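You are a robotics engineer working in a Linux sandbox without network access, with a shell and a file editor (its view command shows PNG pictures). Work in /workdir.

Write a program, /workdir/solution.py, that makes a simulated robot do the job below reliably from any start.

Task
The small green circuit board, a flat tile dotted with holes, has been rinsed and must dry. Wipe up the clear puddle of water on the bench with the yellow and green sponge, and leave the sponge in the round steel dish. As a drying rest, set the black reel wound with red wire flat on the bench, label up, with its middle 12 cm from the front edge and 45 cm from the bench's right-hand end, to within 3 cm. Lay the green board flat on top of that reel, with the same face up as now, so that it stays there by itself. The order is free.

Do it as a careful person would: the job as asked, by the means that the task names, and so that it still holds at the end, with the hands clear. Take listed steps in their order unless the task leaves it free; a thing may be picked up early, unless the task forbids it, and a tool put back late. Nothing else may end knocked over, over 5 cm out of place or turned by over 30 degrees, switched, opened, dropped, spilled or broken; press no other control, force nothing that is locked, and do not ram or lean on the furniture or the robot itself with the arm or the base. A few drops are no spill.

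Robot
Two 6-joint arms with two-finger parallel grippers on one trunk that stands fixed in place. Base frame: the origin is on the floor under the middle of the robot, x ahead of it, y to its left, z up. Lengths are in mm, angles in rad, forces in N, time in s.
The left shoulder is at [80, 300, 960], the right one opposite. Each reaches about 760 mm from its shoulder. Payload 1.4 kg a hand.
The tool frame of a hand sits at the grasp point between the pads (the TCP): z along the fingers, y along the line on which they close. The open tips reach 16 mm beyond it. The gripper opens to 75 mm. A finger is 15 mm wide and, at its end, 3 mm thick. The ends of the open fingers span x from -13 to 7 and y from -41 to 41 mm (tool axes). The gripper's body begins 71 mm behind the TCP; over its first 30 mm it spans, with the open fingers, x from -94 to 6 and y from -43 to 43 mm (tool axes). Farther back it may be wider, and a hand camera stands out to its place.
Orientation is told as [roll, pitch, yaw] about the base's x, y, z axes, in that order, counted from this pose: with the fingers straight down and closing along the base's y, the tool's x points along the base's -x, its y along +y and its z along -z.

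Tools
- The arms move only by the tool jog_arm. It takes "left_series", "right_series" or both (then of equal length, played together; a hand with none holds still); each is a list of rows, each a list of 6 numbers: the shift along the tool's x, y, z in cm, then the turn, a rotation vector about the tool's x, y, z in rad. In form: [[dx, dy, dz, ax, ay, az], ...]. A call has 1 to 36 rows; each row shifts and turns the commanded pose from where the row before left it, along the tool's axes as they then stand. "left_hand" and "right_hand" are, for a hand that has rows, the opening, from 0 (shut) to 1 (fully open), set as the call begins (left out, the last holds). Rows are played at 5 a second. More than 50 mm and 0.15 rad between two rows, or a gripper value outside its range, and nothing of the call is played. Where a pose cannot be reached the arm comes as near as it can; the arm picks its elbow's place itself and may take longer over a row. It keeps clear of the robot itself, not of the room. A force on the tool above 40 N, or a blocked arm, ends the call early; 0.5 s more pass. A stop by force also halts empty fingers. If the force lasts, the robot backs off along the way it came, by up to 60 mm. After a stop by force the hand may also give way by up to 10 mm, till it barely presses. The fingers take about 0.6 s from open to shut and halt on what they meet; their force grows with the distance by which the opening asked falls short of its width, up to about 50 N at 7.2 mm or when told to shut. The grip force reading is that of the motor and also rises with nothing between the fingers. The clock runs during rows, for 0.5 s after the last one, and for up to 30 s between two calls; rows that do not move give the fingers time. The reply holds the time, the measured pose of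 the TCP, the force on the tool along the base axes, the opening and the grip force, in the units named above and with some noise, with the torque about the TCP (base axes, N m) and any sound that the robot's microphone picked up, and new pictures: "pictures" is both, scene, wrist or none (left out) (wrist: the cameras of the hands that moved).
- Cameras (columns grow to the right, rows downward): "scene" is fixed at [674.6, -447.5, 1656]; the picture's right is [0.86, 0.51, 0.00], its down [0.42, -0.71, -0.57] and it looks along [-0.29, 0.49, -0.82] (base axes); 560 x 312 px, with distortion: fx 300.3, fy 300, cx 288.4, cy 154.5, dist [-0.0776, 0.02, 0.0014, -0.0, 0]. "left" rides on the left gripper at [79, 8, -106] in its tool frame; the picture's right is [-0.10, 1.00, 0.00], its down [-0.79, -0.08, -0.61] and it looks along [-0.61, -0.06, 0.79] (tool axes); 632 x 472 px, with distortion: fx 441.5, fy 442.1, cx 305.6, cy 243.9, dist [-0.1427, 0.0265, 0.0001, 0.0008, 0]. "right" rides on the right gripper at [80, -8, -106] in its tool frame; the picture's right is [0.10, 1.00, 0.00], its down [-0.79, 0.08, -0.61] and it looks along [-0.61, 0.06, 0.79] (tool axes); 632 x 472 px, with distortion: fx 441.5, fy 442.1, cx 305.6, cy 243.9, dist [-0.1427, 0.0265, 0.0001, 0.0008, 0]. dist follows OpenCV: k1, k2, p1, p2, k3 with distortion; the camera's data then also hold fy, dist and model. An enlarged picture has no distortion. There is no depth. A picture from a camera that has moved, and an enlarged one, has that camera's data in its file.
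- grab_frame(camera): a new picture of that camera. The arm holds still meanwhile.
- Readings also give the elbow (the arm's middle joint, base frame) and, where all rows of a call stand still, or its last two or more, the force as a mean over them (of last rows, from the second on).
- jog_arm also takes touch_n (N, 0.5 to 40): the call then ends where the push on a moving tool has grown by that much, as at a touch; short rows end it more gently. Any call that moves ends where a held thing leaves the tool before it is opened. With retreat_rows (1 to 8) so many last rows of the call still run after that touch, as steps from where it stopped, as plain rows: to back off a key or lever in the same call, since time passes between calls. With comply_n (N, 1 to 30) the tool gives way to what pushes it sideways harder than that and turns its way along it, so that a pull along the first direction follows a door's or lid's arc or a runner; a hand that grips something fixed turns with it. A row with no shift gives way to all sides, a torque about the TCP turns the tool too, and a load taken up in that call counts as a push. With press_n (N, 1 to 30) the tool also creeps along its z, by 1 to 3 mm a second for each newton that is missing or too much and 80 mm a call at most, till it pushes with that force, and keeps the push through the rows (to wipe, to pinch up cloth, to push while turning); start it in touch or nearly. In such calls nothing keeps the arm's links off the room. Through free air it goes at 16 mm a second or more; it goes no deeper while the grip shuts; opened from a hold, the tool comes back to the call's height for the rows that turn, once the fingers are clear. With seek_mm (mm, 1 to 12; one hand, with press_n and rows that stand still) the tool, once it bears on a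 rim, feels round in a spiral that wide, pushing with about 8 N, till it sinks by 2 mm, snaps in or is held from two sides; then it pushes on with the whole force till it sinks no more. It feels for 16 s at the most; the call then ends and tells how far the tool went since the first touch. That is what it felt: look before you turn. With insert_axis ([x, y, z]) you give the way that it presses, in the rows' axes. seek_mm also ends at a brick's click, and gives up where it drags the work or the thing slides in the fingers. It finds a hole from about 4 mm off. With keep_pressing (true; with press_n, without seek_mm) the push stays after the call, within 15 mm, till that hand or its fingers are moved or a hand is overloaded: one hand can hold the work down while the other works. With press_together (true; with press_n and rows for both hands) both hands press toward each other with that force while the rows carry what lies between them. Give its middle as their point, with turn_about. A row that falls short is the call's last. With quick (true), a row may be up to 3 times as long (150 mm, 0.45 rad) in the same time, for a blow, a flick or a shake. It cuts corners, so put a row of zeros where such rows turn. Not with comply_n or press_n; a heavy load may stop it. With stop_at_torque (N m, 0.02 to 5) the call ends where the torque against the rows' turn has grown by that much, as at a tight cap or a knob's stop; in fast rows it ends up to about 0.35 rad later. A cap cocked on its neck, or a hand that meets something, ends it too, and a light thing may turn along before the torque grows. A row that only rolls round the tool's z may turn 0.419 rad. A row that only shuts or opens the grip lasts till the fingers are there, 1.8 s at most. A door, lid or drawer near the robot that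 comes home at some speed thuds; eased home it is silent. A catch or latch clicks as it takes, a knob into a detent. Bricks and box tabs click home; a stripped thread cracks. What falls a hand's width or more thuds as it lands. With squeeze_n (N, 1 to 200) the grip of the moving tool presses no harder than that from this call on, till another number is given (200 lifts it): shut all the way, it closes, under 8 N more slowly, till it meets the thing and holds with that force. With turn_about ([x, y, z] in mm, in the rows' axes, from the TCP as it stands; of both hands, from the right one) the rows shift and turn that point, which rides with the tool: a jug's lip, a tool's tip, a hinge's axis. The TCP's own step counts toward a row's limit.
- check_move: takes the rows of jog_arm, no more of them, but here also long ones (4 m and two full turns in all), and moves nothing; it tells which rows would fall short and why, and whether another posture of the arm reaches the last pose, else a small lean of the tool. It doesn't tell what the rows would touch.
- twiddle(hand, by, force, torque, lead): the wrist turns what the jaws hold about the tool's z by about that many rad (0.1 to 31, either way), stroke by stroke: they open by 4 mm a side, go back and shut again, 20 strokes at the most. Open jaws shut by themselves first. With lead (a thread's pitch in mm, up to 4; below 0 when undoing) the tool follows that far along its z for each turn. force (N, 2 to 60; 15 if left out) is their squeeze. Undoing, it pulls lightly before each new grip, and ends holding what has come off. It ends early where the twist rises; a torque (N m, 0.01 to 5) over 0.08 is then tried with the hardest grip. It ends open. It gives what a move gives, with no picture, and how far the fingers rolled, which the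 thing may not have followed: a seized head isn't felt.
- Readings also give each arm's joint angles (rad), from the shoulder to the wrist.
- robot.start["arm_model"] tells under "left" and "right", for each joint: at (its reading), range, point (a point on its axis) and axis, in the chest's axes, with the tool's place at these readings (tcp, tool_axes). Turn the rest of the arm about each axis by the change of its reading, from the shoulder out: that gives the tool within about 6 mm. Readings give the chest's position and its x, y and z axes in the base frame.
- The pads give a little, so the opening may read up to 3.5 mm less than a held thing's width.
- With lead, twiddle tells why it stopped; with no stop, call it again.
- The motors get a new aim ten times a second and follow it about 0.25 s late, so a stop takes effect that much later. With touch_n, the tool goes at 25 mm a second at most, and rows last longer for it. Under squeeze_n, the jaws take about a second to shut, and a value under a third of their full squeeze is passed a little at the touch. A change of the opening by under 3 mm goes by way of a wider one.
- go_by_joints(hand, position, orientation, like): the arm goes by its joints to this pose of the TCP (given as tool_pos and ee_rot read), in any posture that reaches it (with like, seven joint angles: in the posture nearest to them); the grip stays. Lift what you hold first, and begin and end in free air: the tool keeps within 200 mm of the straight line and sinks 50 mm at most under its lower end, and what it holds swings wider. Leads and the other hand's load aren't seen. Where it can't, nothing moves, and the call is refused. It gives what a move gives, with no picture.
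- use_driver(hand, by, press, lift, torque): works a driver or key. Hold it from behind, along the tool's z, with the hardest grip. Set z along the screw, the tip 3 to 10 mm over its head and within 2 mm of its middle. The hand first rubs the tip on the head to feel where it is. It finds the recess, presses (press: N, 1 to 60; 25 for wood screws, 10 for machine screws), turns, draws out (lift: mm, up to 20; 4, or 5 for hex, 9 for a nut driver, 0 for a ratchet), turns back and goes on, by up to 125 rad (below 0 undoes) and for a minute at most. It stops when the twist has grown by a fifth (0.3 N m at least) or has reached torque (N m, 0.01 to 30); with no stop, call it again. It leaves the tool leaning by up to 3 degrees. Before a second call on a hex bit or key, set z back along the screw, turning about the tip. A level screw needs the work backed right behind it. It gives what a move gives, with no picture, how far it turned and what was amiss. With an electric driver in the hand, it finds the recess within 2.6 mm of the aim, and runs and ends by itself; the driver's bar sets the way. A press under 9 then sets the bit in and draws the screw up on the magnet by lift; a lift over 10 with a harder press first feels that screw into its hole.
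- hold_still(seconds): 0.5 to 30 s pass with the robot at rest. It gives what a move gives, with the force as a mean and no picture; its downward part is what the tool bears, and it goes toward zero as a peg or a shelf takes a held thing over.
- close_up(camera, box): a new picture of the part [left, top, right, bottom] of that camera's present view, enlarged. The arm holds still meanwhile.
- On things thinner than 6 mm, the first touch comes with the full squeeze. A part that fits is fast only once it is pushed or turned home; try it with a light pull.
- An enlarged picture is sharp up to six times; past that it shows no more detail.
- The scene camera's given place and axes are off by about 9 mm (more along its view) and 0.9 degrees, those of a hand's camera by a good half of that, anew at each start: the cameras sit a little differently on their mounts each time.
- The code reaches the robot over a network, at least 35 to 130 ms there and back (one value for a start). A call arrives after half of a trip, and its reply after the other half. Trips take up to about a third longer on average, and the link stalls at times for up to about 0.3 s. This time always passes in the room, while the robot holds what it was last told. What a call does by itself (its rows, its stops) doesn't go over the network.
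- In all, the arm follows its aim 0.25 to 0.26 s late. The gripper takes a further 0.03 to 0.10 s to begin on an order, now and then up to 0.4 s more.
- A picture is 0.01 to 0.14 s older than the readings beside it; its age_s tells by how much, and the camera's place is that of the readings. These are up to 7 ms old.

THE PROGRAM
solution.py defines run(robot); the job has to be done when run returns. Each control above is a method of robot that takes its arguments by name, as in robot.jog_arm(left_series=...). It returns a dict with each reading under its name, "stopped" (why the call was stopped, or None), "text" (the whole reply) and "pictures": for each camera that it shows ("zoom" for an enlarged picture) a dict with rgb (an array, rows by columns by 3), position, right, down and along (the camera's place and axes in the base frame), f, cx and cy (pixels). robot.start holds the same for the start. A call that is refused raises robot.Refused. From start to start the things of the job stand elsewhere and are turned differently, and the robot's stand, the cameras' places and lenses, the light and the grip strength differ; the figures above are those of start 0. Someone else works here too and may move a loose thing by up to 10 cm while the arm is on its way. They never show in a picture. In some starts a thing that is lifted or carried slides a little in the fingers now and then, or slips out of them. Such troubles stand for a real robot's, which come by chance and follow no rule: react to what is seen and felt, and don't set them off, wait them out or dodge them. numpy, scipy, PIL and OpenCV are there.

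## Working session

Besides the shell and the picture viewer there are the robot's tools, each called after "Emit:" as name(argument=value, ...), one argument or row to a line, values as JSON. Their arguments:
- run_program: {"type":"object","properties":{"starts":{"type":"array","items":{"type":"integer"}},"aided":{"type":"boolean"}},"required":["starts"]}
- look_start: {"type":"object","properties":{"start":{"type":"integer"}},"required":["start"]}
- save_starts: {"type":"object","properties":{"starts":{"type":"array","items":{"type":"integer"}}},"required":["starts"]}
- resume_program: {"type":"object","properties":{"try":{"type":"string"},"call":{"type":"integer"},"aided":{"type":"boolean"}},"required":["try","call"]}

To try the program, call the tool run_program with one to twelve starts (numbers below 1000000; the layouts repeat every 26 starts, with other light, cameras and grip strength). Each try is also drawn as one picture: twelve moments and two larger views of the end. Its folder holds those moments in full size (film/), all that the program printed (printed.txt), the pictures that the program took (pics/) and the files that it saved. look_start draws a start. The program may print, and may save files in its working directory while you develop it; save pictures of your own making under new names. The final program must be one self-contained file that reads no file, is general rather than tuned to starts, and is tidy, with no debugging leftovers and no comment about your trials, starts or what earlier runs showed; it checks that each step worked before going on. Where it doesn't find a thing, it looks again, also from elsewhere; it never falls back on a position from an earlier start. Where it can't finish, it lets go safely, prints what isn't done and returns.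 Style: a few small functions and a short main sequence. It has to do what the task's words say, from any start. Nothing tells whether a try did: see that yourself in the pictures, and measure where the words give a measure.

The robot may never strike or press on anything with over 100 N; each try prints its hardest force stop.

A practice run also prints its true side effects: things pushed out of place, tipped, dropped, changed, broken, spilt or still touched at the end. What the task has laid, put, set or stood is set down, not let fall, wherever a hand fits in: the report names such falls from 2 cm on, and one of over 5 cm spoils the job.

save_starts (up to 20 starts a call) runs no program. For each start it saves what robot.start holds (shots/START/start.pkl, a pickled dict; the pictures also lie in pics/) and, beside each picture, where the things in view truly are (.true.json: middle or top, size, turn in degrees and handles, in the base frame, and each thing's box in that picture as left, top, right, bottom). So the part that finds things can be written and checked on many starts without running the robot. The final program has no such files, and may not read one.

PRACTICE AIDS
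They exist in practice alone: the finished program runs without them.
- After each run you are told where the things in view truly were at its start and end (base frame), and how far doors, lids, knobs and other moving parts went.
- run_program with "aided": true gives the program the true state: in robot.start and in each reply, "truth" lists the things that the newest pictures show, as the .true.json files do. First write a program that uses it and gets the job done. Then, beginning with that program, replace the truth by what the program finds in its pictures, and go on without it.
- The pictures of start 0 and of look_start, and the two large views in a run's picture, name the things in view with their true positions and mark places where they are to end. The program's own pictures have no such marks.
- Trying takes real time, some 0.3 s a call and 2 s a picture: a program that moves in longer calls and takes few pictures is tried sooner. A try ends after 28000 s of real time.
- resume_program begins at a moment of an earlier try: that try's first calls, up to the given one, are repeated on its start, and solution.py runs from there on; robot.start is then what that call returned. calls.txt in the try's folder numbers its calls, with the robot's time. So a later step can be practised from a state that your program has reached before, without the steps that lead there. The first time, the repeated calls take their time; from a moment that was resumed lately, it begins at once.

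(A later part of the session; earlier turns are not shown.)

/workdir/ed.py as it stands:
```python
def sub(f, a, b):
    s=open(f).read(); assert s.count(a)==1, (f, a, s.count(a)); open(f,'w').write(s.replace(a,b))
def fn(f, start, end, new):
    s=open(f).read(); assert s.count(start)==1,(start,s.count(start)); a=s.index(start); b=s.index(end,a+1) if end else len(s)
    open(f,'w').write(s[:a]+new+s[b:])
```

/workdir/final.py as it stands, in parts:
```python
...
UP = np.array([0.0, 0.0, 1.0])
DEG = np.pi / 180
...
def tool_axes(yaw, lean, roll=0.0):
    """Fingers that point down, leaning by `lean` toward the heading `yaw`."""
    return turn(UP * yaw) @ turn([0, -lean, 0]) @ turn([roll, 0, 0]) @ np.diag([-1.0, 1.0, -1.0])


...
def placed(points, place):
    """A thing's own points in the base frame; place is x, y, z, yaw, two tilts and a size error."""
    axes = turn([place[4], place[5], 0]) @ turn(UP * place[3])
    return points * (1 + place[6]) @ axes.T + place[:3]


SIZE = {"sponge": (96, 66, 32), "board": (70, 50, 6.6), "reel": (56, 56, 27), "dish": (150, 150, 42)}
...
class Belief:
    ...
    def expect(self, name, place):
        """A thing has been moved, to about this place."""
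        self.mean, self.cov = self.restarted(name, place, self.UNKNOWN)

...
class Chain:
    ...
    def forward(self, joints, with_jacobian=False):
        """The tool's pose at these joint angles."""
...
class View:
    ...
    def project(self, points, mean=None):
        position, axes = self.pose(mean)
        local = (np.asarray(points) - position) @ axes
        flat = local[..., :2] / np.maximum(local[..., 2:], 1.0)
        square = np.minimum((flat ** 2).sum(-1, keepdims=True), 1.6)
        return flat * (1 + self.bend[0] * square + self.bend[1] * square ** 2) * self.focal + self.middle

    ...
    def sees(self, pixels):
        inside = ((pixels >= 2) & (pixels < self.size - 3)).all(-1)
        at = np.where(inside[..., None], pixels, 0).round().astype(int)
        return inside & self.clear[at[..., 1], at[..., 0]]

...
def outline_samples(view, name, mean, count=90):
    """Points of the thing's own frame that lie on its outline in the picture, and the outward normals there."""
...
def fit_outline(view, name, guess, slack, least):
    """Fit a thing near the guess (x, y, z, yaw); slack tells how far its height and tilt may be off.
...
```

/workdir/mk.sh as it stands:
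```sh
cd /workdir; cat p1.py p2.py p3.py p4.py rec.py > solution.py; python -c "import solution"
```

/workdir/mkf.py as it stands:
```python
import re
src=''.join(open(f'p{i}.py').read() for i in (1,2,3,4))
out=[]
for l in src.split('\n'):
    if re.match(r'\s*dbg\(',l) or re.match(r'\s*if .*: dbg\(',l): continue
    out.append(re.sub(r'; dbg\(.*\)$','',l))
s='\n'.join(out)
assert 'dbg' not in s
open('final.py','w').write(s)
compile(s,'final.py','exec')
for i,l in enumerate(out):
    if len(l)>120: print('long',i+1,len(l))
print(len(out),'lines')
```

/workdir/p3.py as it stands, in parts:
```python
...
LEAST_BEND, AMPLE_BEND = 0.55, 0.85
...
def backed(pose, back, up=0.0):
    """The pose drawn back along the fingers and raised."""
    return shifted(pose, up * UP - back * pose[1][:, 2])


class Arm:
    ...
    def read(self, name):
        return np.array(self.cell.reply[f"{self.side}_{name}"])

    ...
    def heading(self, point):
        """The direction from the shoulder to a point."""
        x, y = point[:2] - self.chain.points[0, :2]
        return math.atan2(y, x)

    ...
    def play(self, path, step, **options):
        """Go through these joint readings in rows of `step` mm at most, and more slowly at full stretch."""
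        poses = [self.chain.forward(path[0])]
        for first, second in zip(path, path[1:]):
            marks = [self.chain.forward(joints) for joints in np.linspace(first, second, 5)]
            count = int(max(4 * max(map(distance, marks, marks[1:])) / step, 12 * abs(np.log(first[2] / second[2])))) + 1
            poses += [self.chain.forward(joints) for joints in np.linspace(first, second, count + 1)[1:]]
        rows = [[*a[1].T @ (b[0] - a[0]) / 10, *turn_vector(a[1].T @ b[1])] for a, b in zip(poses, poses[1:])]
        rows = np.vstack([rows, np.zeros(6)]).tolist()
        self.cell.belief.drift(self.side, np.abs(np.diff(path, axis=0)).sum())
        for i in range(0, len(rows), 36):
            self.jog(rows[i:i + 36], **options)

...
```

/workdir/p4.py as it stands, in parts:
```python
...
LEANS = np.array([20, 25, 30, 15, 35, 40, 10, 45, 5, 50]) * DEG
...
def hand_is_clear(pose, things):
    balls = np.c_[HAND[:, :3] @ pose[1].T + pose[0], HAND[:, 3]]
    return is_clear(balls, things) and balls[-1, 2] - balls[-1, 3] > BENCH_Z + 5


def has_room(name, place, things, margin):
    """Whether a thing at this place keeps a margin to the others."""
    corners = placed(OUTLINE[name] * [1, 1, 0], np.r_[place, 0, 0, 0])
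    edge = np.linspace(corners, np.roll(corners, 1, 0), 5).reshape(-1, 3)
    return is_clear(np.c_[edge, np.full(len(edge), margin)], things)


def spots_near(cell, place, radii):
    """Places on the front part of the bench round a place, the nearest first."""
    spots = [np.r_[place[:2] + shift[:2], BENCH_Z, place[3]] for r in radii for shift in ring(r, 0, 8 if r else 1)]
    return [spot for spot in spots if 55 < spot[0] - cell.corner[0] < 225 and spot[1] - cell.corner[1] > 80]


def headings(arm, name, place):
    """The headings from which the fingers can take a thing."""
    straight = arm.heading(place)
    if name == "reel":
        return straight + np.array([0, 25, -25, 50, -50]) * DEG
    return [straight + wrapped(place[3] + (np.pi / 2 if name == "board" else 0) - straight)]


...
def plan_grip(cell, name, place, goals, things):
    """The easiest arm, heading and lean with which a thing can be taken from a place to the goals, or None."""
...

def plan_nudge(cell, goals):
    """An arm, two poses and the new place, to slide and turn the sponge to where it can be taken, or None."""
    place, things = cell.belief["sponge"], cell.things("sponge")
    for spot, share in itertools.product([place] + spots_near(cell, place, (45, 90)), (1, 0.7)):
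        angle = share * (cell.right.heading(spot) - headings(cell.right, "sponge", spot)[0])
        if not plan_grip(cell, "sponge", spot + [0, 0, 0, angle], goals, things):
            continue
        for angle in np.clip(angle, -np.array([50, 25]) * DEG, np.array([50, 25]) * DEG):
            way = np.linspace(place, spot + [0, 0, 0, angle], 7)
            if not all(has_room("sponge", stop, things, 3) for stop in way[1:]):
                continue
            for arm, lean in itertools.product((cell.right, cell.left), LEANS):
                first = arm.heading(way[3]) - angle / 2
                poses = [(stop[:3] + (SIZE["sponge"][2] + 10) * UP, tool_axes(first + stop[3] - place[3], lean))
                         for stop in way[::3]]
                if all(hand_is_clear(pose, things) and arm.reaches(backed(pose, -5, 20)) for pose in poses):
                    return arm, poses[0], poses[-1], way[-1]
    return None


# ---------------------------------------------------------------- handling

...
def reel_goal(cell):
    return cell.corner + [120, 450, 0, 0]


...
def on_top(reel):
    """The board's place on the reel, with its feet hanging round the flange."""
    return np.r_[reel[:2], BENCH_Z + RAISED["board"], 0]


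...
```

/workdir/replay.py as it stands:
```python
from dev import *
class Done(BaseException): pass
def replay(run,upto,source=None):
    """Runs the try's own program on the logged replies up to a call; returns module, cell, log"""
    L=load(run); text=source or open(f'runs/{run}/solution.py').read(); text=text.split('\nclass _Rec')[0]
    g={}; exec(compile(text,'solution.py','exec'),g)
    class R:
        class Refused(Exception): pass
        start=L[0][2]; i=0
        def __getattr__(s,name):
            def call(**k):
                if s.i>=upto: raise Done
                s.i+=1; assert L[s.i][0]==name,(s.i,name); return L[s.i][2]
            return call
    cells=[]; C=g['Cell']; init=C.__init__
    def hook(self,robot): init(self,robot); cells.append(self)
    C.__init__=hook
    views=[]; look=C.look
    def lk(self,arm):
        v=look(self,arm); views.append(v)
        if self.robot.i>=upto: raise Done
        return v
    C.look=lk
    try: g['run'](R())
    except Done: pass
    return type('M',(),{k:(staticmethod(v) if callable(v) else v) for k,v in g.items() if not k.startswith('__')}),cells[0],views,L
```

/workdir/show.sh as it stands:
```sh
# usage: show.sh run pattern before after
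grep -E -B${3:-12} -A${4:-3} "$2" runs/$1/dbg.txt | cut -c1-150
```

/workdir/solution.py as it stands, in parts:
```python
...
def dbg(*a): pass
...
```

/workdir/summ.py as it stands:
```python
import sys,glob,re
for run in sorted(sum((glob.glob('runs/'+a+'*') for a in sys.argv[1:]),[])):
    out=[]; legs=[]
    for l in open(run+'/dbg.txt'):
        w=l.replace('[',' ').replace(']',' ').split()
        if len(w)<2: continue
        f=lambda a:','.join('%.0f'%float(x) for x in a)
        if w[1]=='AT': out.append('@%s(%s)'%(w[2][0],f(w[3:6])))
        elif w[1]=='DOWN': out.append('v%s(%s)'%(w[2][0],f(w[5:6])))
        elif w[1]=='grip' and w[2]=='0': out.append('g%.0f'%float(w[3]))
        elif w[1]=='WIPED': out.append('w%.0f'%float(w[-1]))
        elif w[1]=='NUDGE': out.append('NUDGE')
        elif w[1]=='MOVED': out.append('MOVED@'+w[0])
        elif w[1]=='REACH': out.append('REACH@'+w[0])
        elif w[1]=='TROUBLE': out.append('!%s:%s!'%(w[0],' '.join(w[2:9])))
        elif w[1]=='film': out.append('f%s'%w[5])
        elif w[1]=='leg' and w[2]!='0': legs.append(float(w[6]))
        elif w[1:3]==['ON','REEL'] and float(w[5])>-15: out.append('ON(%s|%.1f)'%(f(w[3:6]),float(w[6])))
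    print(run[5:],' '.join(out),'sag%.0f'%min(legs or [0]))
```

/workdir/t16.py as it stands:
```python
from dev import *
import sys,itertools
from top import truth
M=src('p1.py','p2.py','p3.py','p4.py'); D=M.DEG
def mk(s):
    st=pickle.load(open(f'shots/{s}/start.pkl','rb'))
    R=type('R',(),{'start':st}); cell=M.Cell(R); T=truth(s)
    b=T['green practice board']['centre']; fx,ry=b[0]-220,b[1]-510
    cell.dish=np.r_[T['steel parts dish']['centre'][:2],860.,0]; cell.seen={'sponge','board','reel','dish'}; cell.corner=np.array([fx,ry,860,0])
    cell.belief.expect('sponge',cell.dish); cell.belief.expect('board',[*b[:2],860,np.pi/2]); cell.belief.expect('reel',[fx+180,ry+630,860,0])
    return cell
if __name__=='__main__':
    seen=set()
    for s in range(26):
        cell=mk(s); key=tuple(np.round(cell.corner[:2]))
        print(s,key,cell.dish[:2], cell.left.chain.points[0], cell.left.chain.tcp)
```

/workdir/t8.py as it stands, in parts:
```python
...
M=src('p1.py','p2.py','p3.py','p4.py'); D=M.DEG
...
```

```bash
cd /workdir && cat > e3.py <<'EOF'
from ed import *
fn('p4.py','def plan_nudge(','# ---------------------------------------------------------------- handling','''def plan_slide(cell, way, things):
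    """The easiest arm and the poses with which two fingertips lead the sponge along a way, or None."""
    best, plan = LEAST_BEND, None
    for arm, lean in itertools.product((cell.right, cell.left), LEANS):
        poses = [(stop[:3] + (SIZE["sponge"][2] + 10) * UP, tool_axes(arm.heading(way[3]) + stop[3] - way[3][3], lean))
                 for stop in way[::3]]
        if best < AMPLE_BEND and all(hand_is_clear(pose, things) for pose in poses):
            bend = arm.bend(*(backed(pose, -5, 20) for pose in poses))
            if bend > best:
                best, plan = bend, (arm, poses[0], poses[-1], way[-1])
    return plan


def plan_nudge(cell, goals):
    """An arm, two poses and the new place, to slide and turn the sponge to where it can be taken, or None."""
    place, things = cell.belief["sponge"], cell.things("sponge")
    for spot, share in itertools.product([place] + spots_near(cell, place, (45, 90)), (1, 0.7)):
        angle = share * (cell.right.heading(spot) - headings(cell.right, "sponge", spot)[0])
        if not plan_grip(cell, "sponge", spot + [0, 0, 0, angle], goals, things):
            continue
        for most in (50 * DEG, 25 * DEG):
            way = np.linspace(place, spot + [0, 0, 0, np.clip(angle, -most, most)], 7)
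            plan = all(has_room("sponge", stop, things, 3) for stop in way[1:]) and plan_slide(cell, way, things)
            if plan:
                return plan
    return None


''')
sub('p3.py','''            count = int(max(4 * max(map(distance, marks, marks[1:])) / step, 12 * abs(np.log(first[2] / second[2])))) + 1
''','''            count = int(max(4 * max(map(distance, marks, marks[1:])) / step, 12 * abs(np.log(stretch)))) + 1
''')
sub('p3.py','''            marks = [self.chain.forward(joints) for joints in np.linspace(first, second, 5)]
''','''            marks = [self.chain.forward(joints) for joints in np.linspace(first, second, 5)]
            stretch = first[2] / second[2]
''')
EOF
python e3.py && python mkf.py && python t8.py | grep "\[0.0,"; python - <<'EOF'
from t16 import *
for s in (0,1,3,11,2):
    print('corner',mk(s).corner[:2])
    cell=mk(s); g=M.reel_goal(cell); cell.belief.expect('reel',g); p0=cell.belief['board'].copy()
    for dx in range(40,-101,-20):
        out=''
        for dy in range(100,-101,-20):
            if np.hypot(dx,dy)>101: out+='    '; continue
            p=p0+[dx,dy,0,0]; cell.belief.expect('board',p)
            if not M.has_room('board',p,cell.things('board'),2): out+='  # '; continue
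            pl=M.plan_grip(cell,'board',p,[M.on_top(g)],cell.things('board'))
            if pl: out+=' %s%02d'%(pl[0].side[0],round(pl[2]/D)); continue
            pl=M.plan_grip(cell,'board',p,[],cell.things('board','reel'))
            out+=' %s%02d'%(pl[0].side[0].upper(),round(pl[2]/D)) if pl else ' ---'
        print('%4d'%dx,out)
EOF
```

```text
1233 lines
2 ('r', [0.0, -90.0, 0.0, -47.0], 40, 0.68) ('r', 37, 35, [35, 45], [0.94, 1.84, 0.87]) ('l', -4, 25) ('l', 0, 40, 1.05) 12.1
7 ('r', [0.0, 0.0, 0.0, -50.0], 25, 1.0) ('r', 52, 25, [25, 25], [1.1, 1.99, 1.01]) ('l', -12, 20) ('l', 0, 20, 0.95) 0.5
8 ('r', [0.0, 0.0, 0.0, 50.0], 25, 0.87) ('r', 2, 30, [30, 30], [1.13, 1.5, 0.92]) ('l', -11, 20) ('l', 0, 30, 0.9) 0.8
14 ('r', [0.0, 0.0, 0.0, -50.0], 35, 1.03) ('r', 40, 30, [30, 30], [0.98, 1.91, 0.92]) ('l', -11, 20) ('l', 0, 30, 0.9) 1.0
22 ('r', [0.0, 0.0, 0.0, 50.0], 35, 0.88) ('r', 5, 35, [35, 45], [0.91, 1.69, 0.87]) ('l', -4, 25) ('l', 0, 40, 1.05) 2.0
24 ('r', [0.0, 0.0, 0.0, 30.0], 40, 1.0) ('r', 18, 30, [30, 35], [0.62, 1.94, 0.71]) ('l', -5, 20) ('l', 0, 25, 0.88) 1.9
corner [ 300. -420.]
  40      l20 l25 l25 l25 l30 l30 l35 l35 l35    
  20      l20 l20 l20 l25 l25 l25 l30 l30 l35    
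   0  l20 l20 l20 l20 l20 l20 l25 l25 l30 l30 l35
 -20      l20 l20 l20 l20 l20 l20 l20 l25 l25    
 -40      l20 l20 l20 l20 l20 l20 l20 l20 l25    
 -60      l20 l20 l20 l20  #   #   #   #   #     
 -80          l20 l20 L20  #   #   #   #         
-100                       #                     
corner [ 350. -420.]
  40      l35 l35 l35 l40 l40 L40 L45 L45 L45    
  20      l30 l30 l30 l35 l35 l35 l35 L45 L45    
   0  l25 l25 l25 l30 l30 l30 l35 l35 l35 l35 l45
 -20      l20 l20 l25 l25 l25 l30 l30 l35 l40    
 -40      l20 l20 l20 l20 l25 l25 l25 l30 l35    
 -60      l20 l20 l20 l20  #   #   #   #   #     
 -80          l20 l20 L20  #   #   #   #         
-100                       #                     
corner [ 350. -370.]
  40      l30 l30 l35 l35 l35 l35 l35 l35 L45    
  20      l25 l30 l30 l30 l30 l35 l35 l35 l35    
   0  l20 l20 l25 l25 l25 l25 l30 l30 l35 l35 l35
 -20      l20 l20 l20 l20 l20 l25 l25 l30 l30    
 -40      l20 l20 l20 l20 l20 l20 l20 l25 l25    
 -60      l20 l20 l20 l20  #   #   #   #   #     
 -80          l20 l20 L20  #   #   #   #         
-100                       #                     
corner [ 350. -470.]
  40      l35 l40 l40 l45 l45 L45 R45 R45 R45    
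  20      l35 l35 l35 l40 l40 L45 R45 R45 r35    
   0  l25 l30 l30 l35 l35 l35 l40 L45 r35 r35 r35
 -20      l25 l25 l30 l30 l35 l35 l40 l40 l45    
 -40      l25 l25 l25 l25 l30 l30 l35 l40 l40    
 -60      l25 l25 l25 l25  #   #   #   #   #     
 -80          l25 l25 L20  #   #   #   #         
-100                       #                     
corner [ 400. -370.]
  40      l40 l45 l45 l45 l45 L45 L45 --- ---    
  20      l40 l40 l40 l40 l40 L45 L45 L45 L45    
   0  l35 l35 l35 l35 l35 l40 l40 l35 L45 L45 l45
 -20      l30 l30 l30 l30 l35 l35 l35 l40 l40    
 -40      l25 l25 l25 l30 l30 l30 l35 l35 l35    
 -60      l25 l25 l25 l25  #   #   #   #   #     
 -80          l25 l25 L20  #   #   #   #         
-100                       #                     
```

```bash
cd /workdir && sh mk.sh
```

```text
(no output)
```

Emit:
run_program(
  starts=[132,159,60,128,152,142,145,151],
)

```text
start 132: the program ran to its end; ended at 384 s after 248 calls; force stops 0; side effects: none; picture: runs/021_start132/film.png
truly, at the start (base frame, mm): sponge middle [609.0, -47.0, 876.0]; steel parts dish middle [460.0, -112.0, 881.0], turned -5.0 degrees; red wire reel middle [580.0, 260.0, 875.0], turned -90.0 degrees; green practice board middle [620.0, 140.0, 864.0], turned -90.0 degrees; rechargeable aa cell middle [700.0, 250.0, 867.0], turned 8.0 degrees; rechargeable aa cell middle [695.0, 195.0, 867.0], turned 40.0 degrees; rechargeable aa cell middle [715.0, 285.0, 867.0], turned -18.0 degrees; 680 ohm resistor strip middle [700.0, 480.0, 861.0], turned -73.0 degrees; rechargeable aa cell middle [750.0, 210.0, 867.0], turned -65.0 degrees; cross screwdriver middle [700.0, 50.0, 875.0], turned -85.0 degrees; insulating tape middle [780.0, 490.0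, 869.0], turned -90.0 degrees; scale power button middle [827.0, 220.0, 888.0], slid to -0.0 (shut 0.0, open 2.0); marker pen middle [765.0, 50.0, 869.0], turned -76.0 degrees
truly, at the end (base frame, mm): sponge middle [464.0, -106.0, 890.0]; steel parts dish middle [460.0, -112.0, 881.0], turned -5.0 degrees; red wire reel middle [519.0, 72.0, 875.0], turned -112.0 degrees; green practice board middle [521.0, 69.0, 887.0], turned -116.0 degrees
truly, parts that move: scale power button slides from 0 (shut) to 2 (open) mm: -0 at the start, -0 to -0 on the way, -0 at the end; tester spring contact slides from 0 (shut) to 5 (open) mm: -0 at the start, -0 to -0 on the way, -0 at the end; scale tare button slides from 0 (shut) to 2 (open) mm: -0 at the start, -0 to -0 on the way, -0 at the end; cell test button slides from 0 (shut) to 2 (open) mm: -0 at the start, -0 to -0 on the way, -0 at the end; top pedestal drawer slides from 0 (shut) to 455 (open) mm: 0 at the start, 0 to 0 on the way, 0 at the end; flux remover bottle trigger turns from 0 (shut) to 20 (open) degrees: -0 at the start, -0 to -0 on the way, -0 at the end
Trouble: the board does not sit well in the fingers

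start 159: the program ran to its end; ended at 299 s after 190 calls; force stops 0; side effects: none; picture: runs/021_start159/film.png
truly, at the start (base frame, mm): sponge middle [476.0, 1.0, 876.0]; steel parts dish middle [480.0, -194.0, 881.0], turned -140.0 degrees; red wire reel middle [530.0, 260.0, 875.0], turned -90.0 degrees; lab bench top top [500.0, 400.0, 860.0], turned -90.0 degrees; green practice board middle [570.0, 140.0, 864.0], turned -90.0 degrees; rechargeable aa cell middle [650.0, 250.0, 867.0], turned 8.0 degrees; rechargeable aa cell middle [665.0, 285.0, 867.0], turned -18.0 degrees; rechargeable aa cell middle [645.0, 195.0, 867.0], turned 40.0 degrees; rechargeable aa cell middle [700.0, 210.0, 867.0], turned -65.0 degrees; cross screwdriver middle [650.0, 50.0, 875.0], turned -85.0 degrees; marker pen middle [715.0, 50.0, 869.0], turned -76.0 degrees
truly, at the end (base frame, mm): sponge middle [483.0, -197.0, 890.0]; steel parts dish middle [480.0, -194.0, 881.0], turned -140.0 degrees; red wire reel middle [470.0, 76.0, 875.0], turned -114.0 degrees; lab bench top top [500.0, 400.0, 860.0], turned -90.0 degrees; green practice board middle [471.0, 74.0, 887.0], turned -118.0 degrees; rechargeable aa cell middle [650.0, 250.0, 867.0], turned 8.0 degrees; rechargeable aa cell middle [645.0, 195.0, 867.0], turned 40.0 degrees; rechargeable aa cell middle [665.0, 285.0, 867.0], turned -18.0 degrees
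truly, parts that move: scale tare button slides from 0 (shut) to 2 (open) mm: -0 at the start, -0 to -0 on the way, -0 at the end; scale power button slides from 0 (shut) to 2 (open) mm: -0 at the start, -0 to -0 on the way, -0 at the end; tester spring contact slides from 0 (shut) to 5 (open) mm: -0 at the start, -0 to -0 on the way, -0 at the end; cell test button slides from 0 (shut) to 2 (open) mm: -0 at the start, -0 to -0 on the way, -0 at the end; charger spring contact slides from 0 (shut) to 5 (open) mm: -0 at the start, -0 to -0 on the way, -0 at the end

start 60: the program ran to its end; ended at 335 s after 204 calls; force stops 0; side effects: none; picture: runs/021_start60/film.png
truly, at the start (base frame, mm): sponge middle [510.0, -30.0, 876.0]; steel parts dish middle [540.0, -239.0, 881.0], turned -109.0 degrees; red wire reel middle [530.0, 210.0, 875.0], turned -90.0 degrees; lab bench top top [500.0, 350.0, 860.0], turned -90.0 degrees; green practice board middle [570.0, 90.0, 864.0], turned -90.0 degrees; rechargeable aa cell middle [650.0, 200.0, 867.0], turned 8.0 degrees; rechargeable aa cell middle [665.0, 235.0, 867.0], turned -18.0 degrees; rechargeable aa cell middle [645.0, 145.0, 867.0], turned 40.0 degrees; rechargeable aa cell middle [700.0, 160.0, 867.0], turned -65.0 degrees; cross screwdriver middle [650.0, 0.0, 875.0], turned -85.0 degrees; scale tare button middle [777.0, 110.0, 888.0], slid to -0.0 (shut 0.0, open 2.0); marker pen middle [715.0, 0.0, 869.0], turned -76.0 degrees; safety goggles middle [830.0, -100.0, 897.0], turned -90.0 degrees
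truly, at the end (base frame, mm): sponge middle [539.0, -241.0, 890.0]; steel parts dish middle [540.0, -239.0, 881.0], turned -109.0 degrees; red wire reel middle [476.0, 25.0, 875.0], turned -109.0 degrees; lab bench top top [500.0, 350.0, 860.0], turned -90.0 degrees; green practice board middle [475.0, 21.0, 887.0], turned -123.0 degrees; rechargeable aa cell middle [650.0, 200.0, 867.0], turned 8.0 degrees; rechargeable aa cell middle [665.0, 235.0, 867.0], turned -18.0 degrees; rechargeable aa cell middle [645.0, 145.0, 867.0], turned 40.0 degrees
truly, parts that move: scale tare button slides from 0 (shut) to 2 (open) mm: -0 at the start, -0 to -0 on the way, -0 at the end; scale power button slides from 0 (shut) to 2 (open) mm: -0 at the start, -0 to -0 on the way, -0 at the end; cell test button slides from 0 (shut) to 2 (open) mm: -0 at the start, -0 to -0 on the way, -0 at the end; tester spring contact slides from 0 (shut) to 5 (open) mm: -0 at the start, -0 to -0 on the way, -0 at the end; charger spring contact slides from 0 (shut) to 5 (open) mm: -0 at the start, -0 to -0 on the way, -0 at the end

start 128: the program ran to its end; ended at 317 s after 206 calls; force stops 0; side effects: none; picture: runs/021_start128/film.png
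truly, at the start (base frame, mm): sponge middle [612.0, -117.0, 876.0]; steel parts dish middle [418.0, -127.0, 881.0], turned -84.0 degrees; red wire reel middle [530.0, 260.0, 875.0], turned -90.0 degrees; lab bench top top [500.0, 400.0, 860.0], turned -90.0 degrees; green practice board middle [570.0, 140.0, 864.0], turned -90.0 degrees; rechargeable aa cell middle [650.0, 250.0, 867.0], turned 8.0 degrees; rechargeable aa cell middle [665.0, 285.0, 867.0], turned -18.0 degrees; rechargeable aa cell middle [645.0, 195.0, 867.0], turned 40.0 degrees; cell tester middle [680.0, 380.0, 880.0], turned -90.0 degrees; 680 ohm resistor strip middle [650.0, 480.0, 861.0], turned -73.0 degrees; rechargeable aa cell middle [700.0, 210.0, 867.0], turned -65.0 degrees; cross screwdriver middle [650.0, 50.0, 875.0], turned -85.0 degrees; insulating tape middle [730.0, 490.0, 869.0], turned -90.0 degrees; scale power button middle [777.0, 220.0, 888.0], slid to -0.0 (shut 0.0, open 2.0); scale tare button middle [777.0, 160.0, 888.0], slid to -0.0 (shut 0.0, open 2.0); marker pen middle [715.0, 50.0, 869.0], turned -76.0 degrees
truly, at the end (base frame, mm): sponge middle [419.0, -129.0, 890.0]; steel parts dish middle [418.0, -127.0, 881.0], turned -83.0 degrees; red wire reel middle [472.0, 70.0, 875.0], turned -115.0 degrees; lab bench top top [500.0, 400.0, 860.0], turned -90.0 degrees; green practice board middle [471.0, 68.0, 887.0], turned -119.0 degrees; rechargeable aa cell middle [650.0, 250.0, 867.0], turned 8.0 degrees; rechargeable aa cell middle [645.0, 195.0, 867.0], turned 40.0 degrees; rechargeable aa cell middle [665.0, 285.0, 867.0], turned -18.0 degrees; cell tester middle [680.0, 380.0, 880.0], turned -90.0 degrees; 680 ohm resistor strip middle [650.0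, 480.0, 861.0], turned -73.0 degrees
truly, parts that move: scale power button slides from 0 (shut) to 2 (open) mm: -0 at the start, -0 to -0 on the way, -0 at the end; scale tare button slides from 0 (shut) to 2 (open) mm: -0 at the start, -0 to -0 on the way, -0 at the end; tester spring contact slides from 0 (shut) to 5 (open) mm: -0 at the start, -0 to -0 on the way, -0 at the end; cell test button slides from 0 (shut) to 2 (open) mm: -0 at the start, -0 to -0 on the way, -0 at the end; flux remover bottle trigger turns from 0 (shut) to 20 (open) degrees: -0 at the start, -0 to -0 on the way, -0 at the end; top pedestal drawer slides from 0 (shut) to 455 (open) mm: 0 at the start, 0 to 0 on the way, 0 at the end

start 152: the program ran to its end; ended at 339 s after 208 calls; force stops 0; side effects: none; picture: runs/021_start152/film.png
truly, at the start (base frame, mm): sponge middle [516.0, 33.0, 876.0]; steel parts dish middle [515.0, -171.0, 881.0], turned -125.0 degrees; red wire reel middle [580.0, 260.0, 875.0], turned -90.0 degrees; lab bench top top [550.0, 400.0, 860.0], turned -90.0 degrees; green practice board middle [620.0, 140.0, 864.0], turned -90.0 degrees; 680 ohm resistor strip middle [700.0, 480.0, 861.0], turned -73.0 degrees
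truly, at the end (base frame, mm): sponge middle [516.0, -171.0, 890.0]; steel parts dish middle [515.0, -171.0, 881.0], turned -125.0 degrees; red wire reel middle [519.0, 84.0, 875.0], turned -111.0 degrees; lab bench top top [550.0, 400.0, 860.0], turned -90.0 degrees; green practice board middle [522.0, 79.0, 887.0], turned -115.0 degrees
truly, parts that move: tester spring contact slides from 0 (shut) to 5 (open) mm: -0 at the start, -0 to -0 on the way, -0 at the end; cell test button slides from 0 (shut) to 2 (open) mm: -0 at the start, -0 to -0 on the way, -0 at the end; scale tare button slides from 0 (shut) to 2 (open) mm: -0 at the start, -0 to -0 on the way, -0 at the end; scale power button slides from 0 (shut) to 2 (open) mm: -0 at the start, -0 to -0 on the way, -0 at the end

start 142: the program ran to its end; ended at 364 s after 247 calls; force stops 0; side effects: none; picture: runs/021_start142/film.png
truly, at the start (base frame, mm): sponge middle [518.0, -84.0, 876.0]; steel parts dish middle [406.0, -290.0, 881.0], turned -84.0 degrees; red wire reel middle [530.0, 160.0, 875.0], turned -90.0 degrees; lab bench top top [500.0, 300.0, 860.0], turned -90.0 degrees; green practice board middle [570.0, 40.0, 864.0], turned -90.0 degrees; cell tester middle [680.0, 280.0, 880.0], turned -90.0 degrees; cell test button middle [680.0, 258.0, 891.0], slid to -0.0 (shut 0.0, open 2.0); rechargeable aa cell middle [665.0, 185.0, 867.0], turned -18.0 degrees; rechargeable aa cell middle [650.0, 150.0, 867.0], turned 8.0 degrees; cross screwdriver middle [650.0, -50.0, 875.0], turned -85.0 degrees; rechargeable aa cell middle [645.0, 95.0, 867.0], turned 40.0 degrees; marker pen middle [715.0, -50.0, 869.0], turned -76.0 degrees; safety goggles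 middle [830.0, -150.0, 897.0], turned -90.0 degrees; pliers middle [663.0, 528.0, 868.0], turned -80.0 degrees; rechargeable aa cell middle [700.0, 110.0, 867.0], turned -65.0 degrees; charger spring contact middle [815.0, 280.0, 896.0], slid to -0.0 (shut 0.0, open 5.0)
truly, at the end (base frame, mm): sponge middle [408.0, -292.0, 890.0]; steel parts dish middle [406.0, -290.0, 881.0], turned -84.0 degrees; red wire reel middle [471.0, -22.0, 875.0], turned -112.0 degrees; green practice board middle [472.0, -24.0, 887.0], turned -128.0 degrees; cell test button middle [680.0, 258.0, 891.0], slid to -0.0 (shut 0.0, open 2.0); cell tester middle [680.0, 280.0, 880.0], turned -90.0 degrees; rechargeable aa cell middle [650.0, 150.0, 867.0], turned 8.0 degrees; rechargeable aa cell middle [665.0, 185.0, 867.0], turned -18.0 degrees
truly, parts that move: cell test button slides from 0 (shut) to 2 (open) mm: -0 at the start, -0 to -0 on the way, -0 at the end; charger spring contact slides from 0 (shut) to 5 (open) mm: -0 at the start, -0 to -0 on the way, -0 at the end; tester spring contact slides from 0 (shut) to 5 (open) mm: -0 at the start, -0 to -0 on the way, -0 at the end; scale power button slides from 0 (shut) to 2 (open) mm: -0 at the start, -0 to -0 on the way, -0 at the end; scale tare button slides from 0 (shut) to 2 (open) mm: -0 at the start, -0 to -0 on the way, -0 at the end
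Trouble: the board does not sit well in the fingers

start 145: the program ran to its end; ended at 299 s after 196 calls; force stops 0; side effects: none; picture: runs/021_start145/film.png
truly, at the start (base frame, mm): sponge middle [466.0, -5.0, 876.0]; steel parts dish middle [444.0, -181.0, 881.0], turned 94.0 degrees; red wire reel middle [530.0, 260.0, 875.0], turned -90.0 degrees; lab bench top top [500.0, 400.0, 860.0], turned -90.0 degrees; green practice board middle [570.0, 140.0, 864.0], turned -90.0 degrees; rechargeable aa cell middle [650.0, 250.0, 867.0], turned 8.0 degrees; rechargeable aa cell middle [665.0, 285.0, 867.0], turned -18.0 degrees; rechargeable aa cell middle [645.0, 195.0, 867.0], turned 40.0 degrees; rechargeable aa cell middle [700.0, 210.0, 867.0], turned -65.0 degrees; cross screwdriver middle [650.0, 50.0, 875.0], turned -85.0 degrees; scale tare button middle [777.0, 160.0, 888.0], slid to -0.0 (shut 0.0, open 2.0); marker pen middle [715.0, 50.0, 869.0], turned -76.0 degrees
truly, at the end (base frame, mm): sponge middle [444.0, -183.0, 890.0]; steel parts dish middle [444.0, -181.0, 881.0], turned 94.0 degrees; red wire reel middle [471.0, 76.0, 875.0], turned -114.0 degrees; lab bench top top [500.0, 400.0, 860.0], turned -90.0 degrees; green practice board middle [472.0, 74.0, 887.0], turned -118.0 degrees; rechargeable aa cell middle [650.0, 250.0, 867.0], turned 8.0 degrees; rechargeable aa cell middle [645.0, 195.0, 867.0], turned 40.0 degrees; rechargeable aa cell middle [665.0, 285.0, 867.0], turned -18.0 degrees
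truly, parts that move: scale tare button slides from 0 (shut) to 2 (open) mm: -0 at the start, -0 to -0 on the way, -0 at the end; tester spring contact slides from 0 (shut) to 5 (open) mm: -0 at the start, -0 to -0 on the way, -0 at the end; scale power button slides from 0 (shut) to 2 (open) mm: -0 at the start, -0 to -0 on the way, -0 at the end; cell test button slides from 0 (shut) to 2 (open) mm: -0 at the start, -0 to -0 on the way, -0 at the end; charger spring contact slides from 0 (shut) to 5 (open) mm: -0 at the start, -0 to -0 on the way, -0 at the end

start 151: the program ran to its end; ended at 340 s after 223 calls; force stops 0; side effects: none; picture: runs/021_start151/film.png
truly, at the start (base frame, mm): sponge middle [409.0, -49.0, 876.0]; steel parts dish middle [484.0, -234.0, 881.0], turned 167.0 degrees; red wire reel middle [480.0, 210.0, 875.0], turned -90.0 degrees; green practice board middle [520.0, 90.0, 864.0], turned -90.0 degrees; rechargeable aa cell middle [600.0, 200.0, 867.0], turned 8.0 degrees; rechargeable aa cell middle [615.0, 235.0, 867.0], turned -18.0 degrees; cell tester middle [630.0, 330.0, 880.0], turned -90.0 degrees; 680 ohm resistor strip middle [600.0, 430.0, 861.0], turned -73.0 degrees; rechargeable aa cell middle [595.0, 145.0, 867.0], turned 40.0 degrees; insulating tape middle [680.0, 440.0, 869.0], turned -90.0 degrees; cross screwdriver middle [600.0, 0.0, 875.0], turned -85.0 degrees; pliers middle [613.0, 578.0, 868.0], turned -80.0 degrees; marker pen middle [665.0, 0.0, 869.0], turned -76.0 degrees
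truly, at the end (base frame, mm): sponge middle [488.0, -234.0, 890.0]; steel parts dish middle [484.0, -234.0, 881.0], turned 167.0 degrees; red wire reel middle [424.0, 28.0, 875.0], turned -114.0 degrees; lab bench top top [450.0, 350.0, 860.0], turned -90.0 degrees; green practice board middle [426.0, 24.0, 887.0], turned -127.0 degrees; 680 ohm resistor strip middle [600.0, 430.0, 861.0], turned -73.0 degrees; rechargeable aa cell middle [600.0, 200.0, 867.0], turned 8.0 degrees; rechargeable aa cell middle [615.0, 235.0, 867.0], turned -18.0 degrees; cell tester middle [630.0, 330.0, 880.0], turned -90.0 degrees; rechargeable aa cell middle [595.0, 145.0, 867.0], turned 40.0 degrees; rechargeable aa cell middle [650.0, 160.0, 867.0], turned -65.0 degrees; pliers middle [613.0, 578.0, 868.0], turned -80.0 degrees
truly, parts that move: scale power button slides from 0 (shut) to 2 (open) mm: -0 at the start, -0 to -0 on the way, -0 at the end; scale tare button slides from 0 (shut) to 2 (open) mm: -0 at the start, -0 to -0 on the way, -0 at the end; cell test button slides from 0 (shut) to 2 (open) mm: -0 at the start, -0 to -0 on the way, -0 at the end; tester spring contact slides from 0 (shut) to 5 (open) mm: -0 at the start, -0 to -0 on the way, -0 at the end; charger spring contact slides from 0 (shut) to 5 (open) mm: -0 at the start, -0 to -0 on the way, -0 at the end
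Trouble: stopped in row 5 (left hand): the held thing left the tool; the commanded pose is now the measured one
```

```bash
cd /workdir && python summ.py 021; for s in 132 142 151; do echo == $s; sh show.sh 021_start$s TROUBLE 22 3; done; grep -H PLAN runs/021*/dbg.txt | cut -c10- | tr '\n' ';'
```

```text
021_start128 NUDGE @s(1,0,1) g48 w48 w48 f-0.005 vs(3) @r(1,-0,1) g54 vr(2) @b(-1,-0,0) g69 vb(1) ON(-1,-1,-1|6.1) sag-10
021_start132 NUDGE @s(1,0,1) g49 w50 w50 f-0.001 vs(3) @r(1,1,2) g54 vr(2) @b(-1,0,-0) g69 !187:the board does not sit well in! vb(0) @b(0,-0,1) g69 vb(0) ON(1,-1,-1|5.9) sag-11
021_start142 @s(0,1,-0) g52 w49 w49 f0.006 vs(1) @r(0,-0,2) g53 vr(3) @b(0,1,-0) g69 !177:the board does not sit well in! vb(-0) @b(-0,0,1) g69 vb(1) ON(1,-2,-1|6.0) sag-5
021_start145 @s(0,0,-1) g54 w47 w47 f-0.001 vs(1) @r(0,0,1) g54 vr(3) @b(-0,0,2) g69 vb(0) ON(-0,-2,-1|5.7) sag-1
021_start151 @s(0,-0,-0) g51 w48 w48 f0.003 vs(2) @r(1,-0,2) g54 !125:stopped in row 5 (left hand): the! @r(0,-0,2) g54 vr(4) @b(0,-0,2) g69 vb(0) ON(1,-3,-0|5.6) sag-7
021_start152 NUDGE @s(-1,0,1) g52 w49 w48 f-0.002 vs(1) @r(1,-0,2) g54 vr(4) @b(0,1,1) g69 vb(0) ON(3,-4,-2|6.3) sag-5
021_start159 @s(0,-1,0) g52 w49 w49 f-0.001 vs(1) @r(0,-0,1) g54 vr(2) @b(-0,-0,1) g69 vb(-0) ON(0,-3,-2|6.0) sag-9
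021_start60 NUDGE @s(0,-0,1) g51 w48 w44 f0.002 vs(0) @r(0,1,1) g54 vr(3) @b(-0,0,1) g69 vb(1) ON(-2,-3,-1|6.4) sag-5
== 132
167 spot board [624.35 142.33 860.01   1.55  -0.    -0.     0.  ]
168    settle [-4.8 -1.2 -5.8] [0.3 0.9 0.2] [-4.1  1.1  0.1]
169    settle [ 0.  -0.5 -0.7] [ 0.  -0.1  0.4] [-5.   1.1 -0.5]
171 board left share 0.91 strain 2.2 vis 90 rms 0.07 [625.092 145.541 860.256   1.559   0.     -0.002   0.001]
171 spot board [624.82 145.18 860.31   1.56   0.    -0.     0.  ]
172    settle [ 2.7 -0.8 -0.1] [-0.1 -0.3 -0.3] [ 1.8 -1.1  0.5]
173    settle [-0.3  0.4 -5.2] [ 0.1  0.4 -0.2] [ 3.  -1.9  0.1]
174    settle [-0.8  0.4 -5.2] [ 0.2  0.5 -0.3] [ 1.3 -0.4 -2.2]
175    settle [-1.9  0.5 -3.7] [ 0.2  0.7 -0.1] [-0.6  0.  -2.6]
176    settle [ 1.7 -0.1  9.1] [-0.1 -0.9  0.1] [ 5.2 -2.   0.8]
177    settle [ 1.7 -0.5  6. ] [-0.1 -1.1  0. ] [ 3.4 -1.4  0.9]
178    settle [-0.2  0.1  2.7] [ 0. -0.  0.] [-6.8  1.9 -0.5]
179    settle [-0.6  0.3 -0.1] [ 0.1  0.3 -0. ] [-0.6 -0.1  0.8]
179 AT board [-0.566438    0.30867297 -0.10521227] [-0.6 -0.1  0.8]
180 grip 0 69.2 15.2
181    leg 0 45 [ -1.9   1.3 -15.8]
182    settle [ 0.5 -0.   0.1] [ 0.   0.1 -0.1] [ 6.2 -2.5 -0.8]
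183    leg 1 45 [0.3 2.2 2.2]
184    leg 2 45 [1.9 0.5 0.8]
185    leg 3 45 [-0.8 -0.8  0.2]
187 board left share 0.73 strain 0.1 vis 77 rms 0.07 [521.703  70.963 905.773   1.14    0.012  -0.023   0.   ]
187 spot board None
187 TROUBLE the board does not sit well in the fingers
188    leg 0 45 [-0.1 -0.   0.1]
189    leg 1 45 [-1.2 -1.2  0.1]
190    leg 2 45 [ 0.1 -0.3 -0.8]
== 142
157    settle [ 2.2 -0.8  1.4] [-0.  -0.2  0.1] [-6.3  3.  -1. ]
158    settle [ 2.6 -1.1  1.9] [-0.1 -0.3  0.1] [ 0.3 -1.3  0.9]
159    settle [ 0.  -0.3 -3.8] [-0.   0.2 -0.2] [ 0.3 -0.3  0.8]
161 board left share 0.90 strain 0.3 vis 90 rms 0.06 [572.481  44.299 860.083   1.565   0.     -0.001   0.   ]
161 spot board [572.28  43.95 860.15   1.57   0.    -0.     0.  ]
162    settle [-2.3  0.3 -8.9] [ 0.2  0.6 -0. ] [ 3.9 -3.5  0.7]
163    settle [-2.1  0.4 -4.8] [ 0.4  1.  -0. ] [-0.7  0.8 -1.7]
164    settle [ 0.8 -1.  -0.2] [-0.  -0.1 -0.2] [ 3.5 -3.4 -0.4]
165    settle [ 1.  -0.6  2.7] [-0.1 -0.3 -0.2] [ 4.9 -2.7 -0.2]
166    settle [1.  0.5 9.7] [-0.5 -0.8 -0.1] [ 2.5 -2.1  0.4]
167    settle [1.3 0.3 9.1] [-0.4 -1.  -0. ] [-0.6 -1.   1.8]
168    settle [ 0.1  0.9 -0.3] [0.4 0.2 0.2] [-6.4  3.5  1.4]
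168 AT board [ 0.07597208  0.94224302 -0.30832251] [-6.4  3.5  1.4]
169 grip 0 69.2 12.8
170    leg 0 24 [ -4.5   3.1 -20.1]
171    settle [ 0.7  0.4 -1.6] [0.1 0.3 0.2] [-0.4  0.4 -1.8]
172    leg 1 45 [ 2.5 -0.4  1.2]
173    leg 2 45 [-0.5  2.6  1.7]
174    leg 3 45 [-1.5  0.1 -0.9]
175    leg 4 45 [ 1.6 -0.8  1.4]
177 board left share 0.65 strain 2.8 vis 84 rms 0.01 [495.678 -26.631 899.13    1.156   0.09    0.046  -0.   ]
177 spot board None
177 TROUBLE the board does not sit well in the fingers
178    leg 0 45 [-0.2 -0.2  1.4]
179    leg 1 45 [-1.1 -1.1 -0.8]
180    leg 2 45 [-2.  -1.8 -1.2]
== 151
103 IN DISH [ 6.76342916 -0.02261395  8.52847008]
107 reel left share 1.00 strain 1.7 vis 90 rms 0.11 [482.711 211.057 859.924  -0.      0.      0.     -0.008]
107 spot reel [482.61 212.68 859.92  -0.     0.     0.    -0.01]
107 REEL OFF [ 60.71954515 189.98553631  -0.07509668  -0.0000068 ]
107 PLAN reel left -12 20
110 reel left share 1.00 strain 4.8 vis 90 rms 0.08 [485.198 210.899 860.028  -0.      0.001   0.002   0.002]
110 spot reel [485.06 211.   860.05  -0.     0.     0.     0.  ]
111    settle [-3.   0.9  5.7] [-0.5 -0.6 -0.1] [-0.4  0.4  1. ]
112    settle [ 0.7  0.1 -0.1] [ 0.3 -0.3 -0.2] [-5.1  1.1 -1. ]
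114 reel left share 1.00 strain 1.7 vis 90 rms 0.07 [482.873 211.07  859.959  -0.      0.      0.002  -0.002]
114 spot reel [483.09 211.   859.78  -0.     0.     0.    -0.  ]
115    settle [ 2.3 -0.2  0.5] [ 0.2 -0.5 -0. ] [-4.1  1.  -1.6]
116    settle [-0.2  0.2 -0.2] [ 0.2  0.5 -0. ] [-3.7  0.8 -1.3]
117    settle [ 1.8 -0.8  3.6] [-0.2 -0.4  0.3] [ 0.7 -0.7  1.2]
118    settle [ 0.7 -0.8  2.1] [-0.1 -0.3  0.3] [0.4 0.3 3.5]
119    settle [ 0.9 -0.6  2. ] [-0.1 -0.3  0. ] [ 2.3 -0.1  4.6]
120    settle [ 0.9 -0.4  1.8] [-0.1 -0.3  0. ] [0.3 0.4 5.1]
120 AT reel [ 0.95047599 -0.22075698  1.7738767 ] [0.3 0.4 5.1]
121 grip 0 53.6 14.2
122    leg 0 24 [ -8.3   2.3 -17.5]
123    settle [-0.   0.6 -4.3] [ 0.2  0.8 -0.1] [-1.5 -0.2 -2.7]
124    settle [ 1.3 -0.3  1.4] [ 0.   0.1 -0.1] [ 3.8 -0.8 -1.2]
125 TROUBLE stopped in row 5 (left hand): the held thing left the tool; the commanded pose is now the measured one
126 grip 75.0 74.9 0.1
131 sponge right share 1.00 strain 0.0 vis 90 rms 0.09 [ 495.997 -236.615  868.617    0.141   -0.002   -0.014    0.   ]
131 spot sponge [ 495.09 -237.12  869.54    0.14   -0.     -0.01   -0.  ]
start128/dbg.txt:53 PLAN sponge right 19 30;start128/dbg.txt:122 PLAN reel left -4 20;start128/dbg.txt:163 PLAN board left 0 30;start132/dbg.txt:54 PLAN sponge right 37 35;start132/dbg.txt:122 PLAN reel left -4 30;start132/dbg.txt:164 PLAN board left -1 40;start132/dbg.txt:208 PLAN board left -14 25;start142/dbg.txt:39 PLAN sponge right 95 40;start142/dbg.txt:108 PLAN reel left -16 30;start142/dbg.txt:152 PLAN board left 0 45;start142/dbg.txt:202 PLAN board left -27 30;start145/dbg.txt:39 PLAN sponge right 23 40;start145/dbg.txt:109 PLAN reel left -5 20;start145/dbg.txt:150 PLAN board left -1 30;start151/dbg.txt:39 PLAN sponge right 125 25;start151/dbg.txt:107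 PLAN reel left -12 20;start151/dbg.txt:135 PLAN reel left -16 20;start151/dbg.txt:179 PLAN board left 0 20;start152/dbg.txt:54 PLAN sponge right 4 35;start152/dbg.txt:120 PLAN reel left -4 25;start152/dbg.txt:165 PLAN board left -1 40;start159/dbg.txt:39 PLAN sponge right -23 40;start159/dbg.txt:102 PLAN reel left -5 20;start159/dbg.txt:146 PLAN board left -1 25;start60/dbg.txt:53 PLAN sponge right 1 30;start60/dbg.txt:121 PLAN reel left -10 20;start60/dbg.txt:163 PLAN board left -1 30;
```

```bash
cd /workdir && cat > t19.py <<'EOF'
from replay import *
ims=[]
for run,n in (('021_start132',187),('021_start142',177)):
    M,cell,V,L=replay(run,n); v=V[-1]; im=v.rgb[...,::-1].astype(np.uint8).copy()
    share,mean,cov=M.fit_outline(v,'board',cell.belief['board'],M.LOOSE,40); print(share,cell.belief['board'],mean[cell.belief.at['seen']])
    pts,nr=M.outline_samples(v,'board',mean); px=v.project(M.placed(pts,mean[cell.belief.at['seen']]),mean)
    im=cv2.resize(im,None,fx=2,fy=2,interpolation=cv2.INTER_CUBIC)
    for p,s in zip(px,v.sees(px)): cv2.circle(im,tuple((p*2+0.5).round().astype(int)),1,(255,0,255) if s else (255,0,0),-1)
    ims.append(im[100:700,150:1100])
cv2.imwrite('v/a.png',np.vstack(ims))
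EOF
python t19.py; grep -h -B3 "DOWN board" runs/01[3-7]*/dbg.txt runs/021*/dbg.txt >/dev/null; python - <<'EOF'
import glob
for run in sorted(glob.glob('runs/01[4-5]*')+glob.glob('runs/021*')):
    L=open(run+'/dbg.txt').read().split('\n'); lean=None
    for i,l in enumerate(L):
        if 'PLAN board' in l: lean=l.split()[-1]
        if ' board left share' in l and ' leg' in L[i-1]+L[i-2]: print(run[5:],lean,l[:60])
EOF
```

```text
0.7272727272727273 [521.86320525  70.15081515 905.21158802   1.10557838] [521.70308583  70.9631464  905.77320307   1.14026328   0.01228456  -0.02320013   0.00001174]
0.6547619047619048 [473.71730868 -25.58226718 906.39289007   0.90077167] [495.67800435 -26.63097315 899.12965607   1.15643585   0.08967063   0.04590921  -0.00015206]
014_start104 20 142 board left share 1.00 strain 0.3 vis 74 rms 0.01 [422.28
014_start105 30 144 board left share 1.00 strain 0.1 vis 74 rms 0.07 [478.00
014_start107 20 146 board left share 1.00 strain 0.1 vis 71 rms 0.07 [472.51
014_start108 25 143 board left share 1.00 strain 0.1 vis 74 rms 0.01 [476.05
014_start109 20 141 board left share 1.00 strain 0.0 vis 72 rms 0.00 [423.48
014_start110 20 137 board left share 1.00 strain 0.1 vis 72 rms 0.01 [422.32
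014_start111 20 149 board left share 1.00 strain 0.0 vis 71 rms 0.01 [421.26
014_start113 20 140 board left share 1.00 strain 0.1 vis 71 rms 0.06 [422.19
014_start115 30 145 board left share 1.00 strain 0.0 vis 74 rms 0.02 [467.49
015_start114 20 140 board left share 1.00 strain 0.0 vis 71 rms 0.02 [422.87
015_start116 25 255 board left share 1.00 strain 0.1 vis 72 rms 0.04 [472.50
015_start117 30 139 board left share 1.00 strain 0.1 vis 75 rms 0.08 [472.64
015_start118 35 169 board left share 1.00 strain 0.0 vis 76 rms 0.01 [473.60
015_start119 30 205 board left share 0.89 strain 20.7 vis 76 rms 0.03 [479.0
015_start120 30 173 board left share 1.00 strain 0.1 vis 75 rms 0.05 [474.33
015_start121 20 152 board left share 1.00 strain 0.1 vis 71 rms 0.01 [421.44
015_start122 30 145 board left share 1.00 strain 0.0 vis 75 rms 0.06 [465.20
015_start123 30 187 board left share 1.00 strain 0.1 vis 76 rms 0.01 [475.36
015_start124 25 172 board left share 1.00 strain 0.0 vis 72 rms 0.00 [467.73
021_start128 30 187 board left share 1.00 strain 0.0 vis 74 rms 0.01 [474.49
021_start132 40 187 board left share 0.73 strain 0.1 vis 77 rms 0.07 [521.70
021_start132 25 226 board left share 1.00 strain 0.0 vis 73 rms 0.07 [522.24
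021_start142 45 177 board left share 0.65 strain 2.8 vis 84 rms 0.01 [495.67
021_start142 30 225 board left share 1.00 strain 0.0 vis 74 rms 0.07 [470.80
021_start145 30 176 board left share 1.00 strain 0.1 vis 77 rms 0.08 [474.46
021_start151 20 201 board left share 1.00 strain 0.1 vis 71 rms 0.01 [425.11
021_start152 40 187 board left share 0.81 strain 0.0 vis 77 rms 0.01 [520.12
021_start159 25 169 board left share 1.00 strain 0.0 vis 72 rms 0.00 [471.92
021_start60 30 184 board left share 1.00 strain 0.0 vis 74 rms 0.07 [478.24
```

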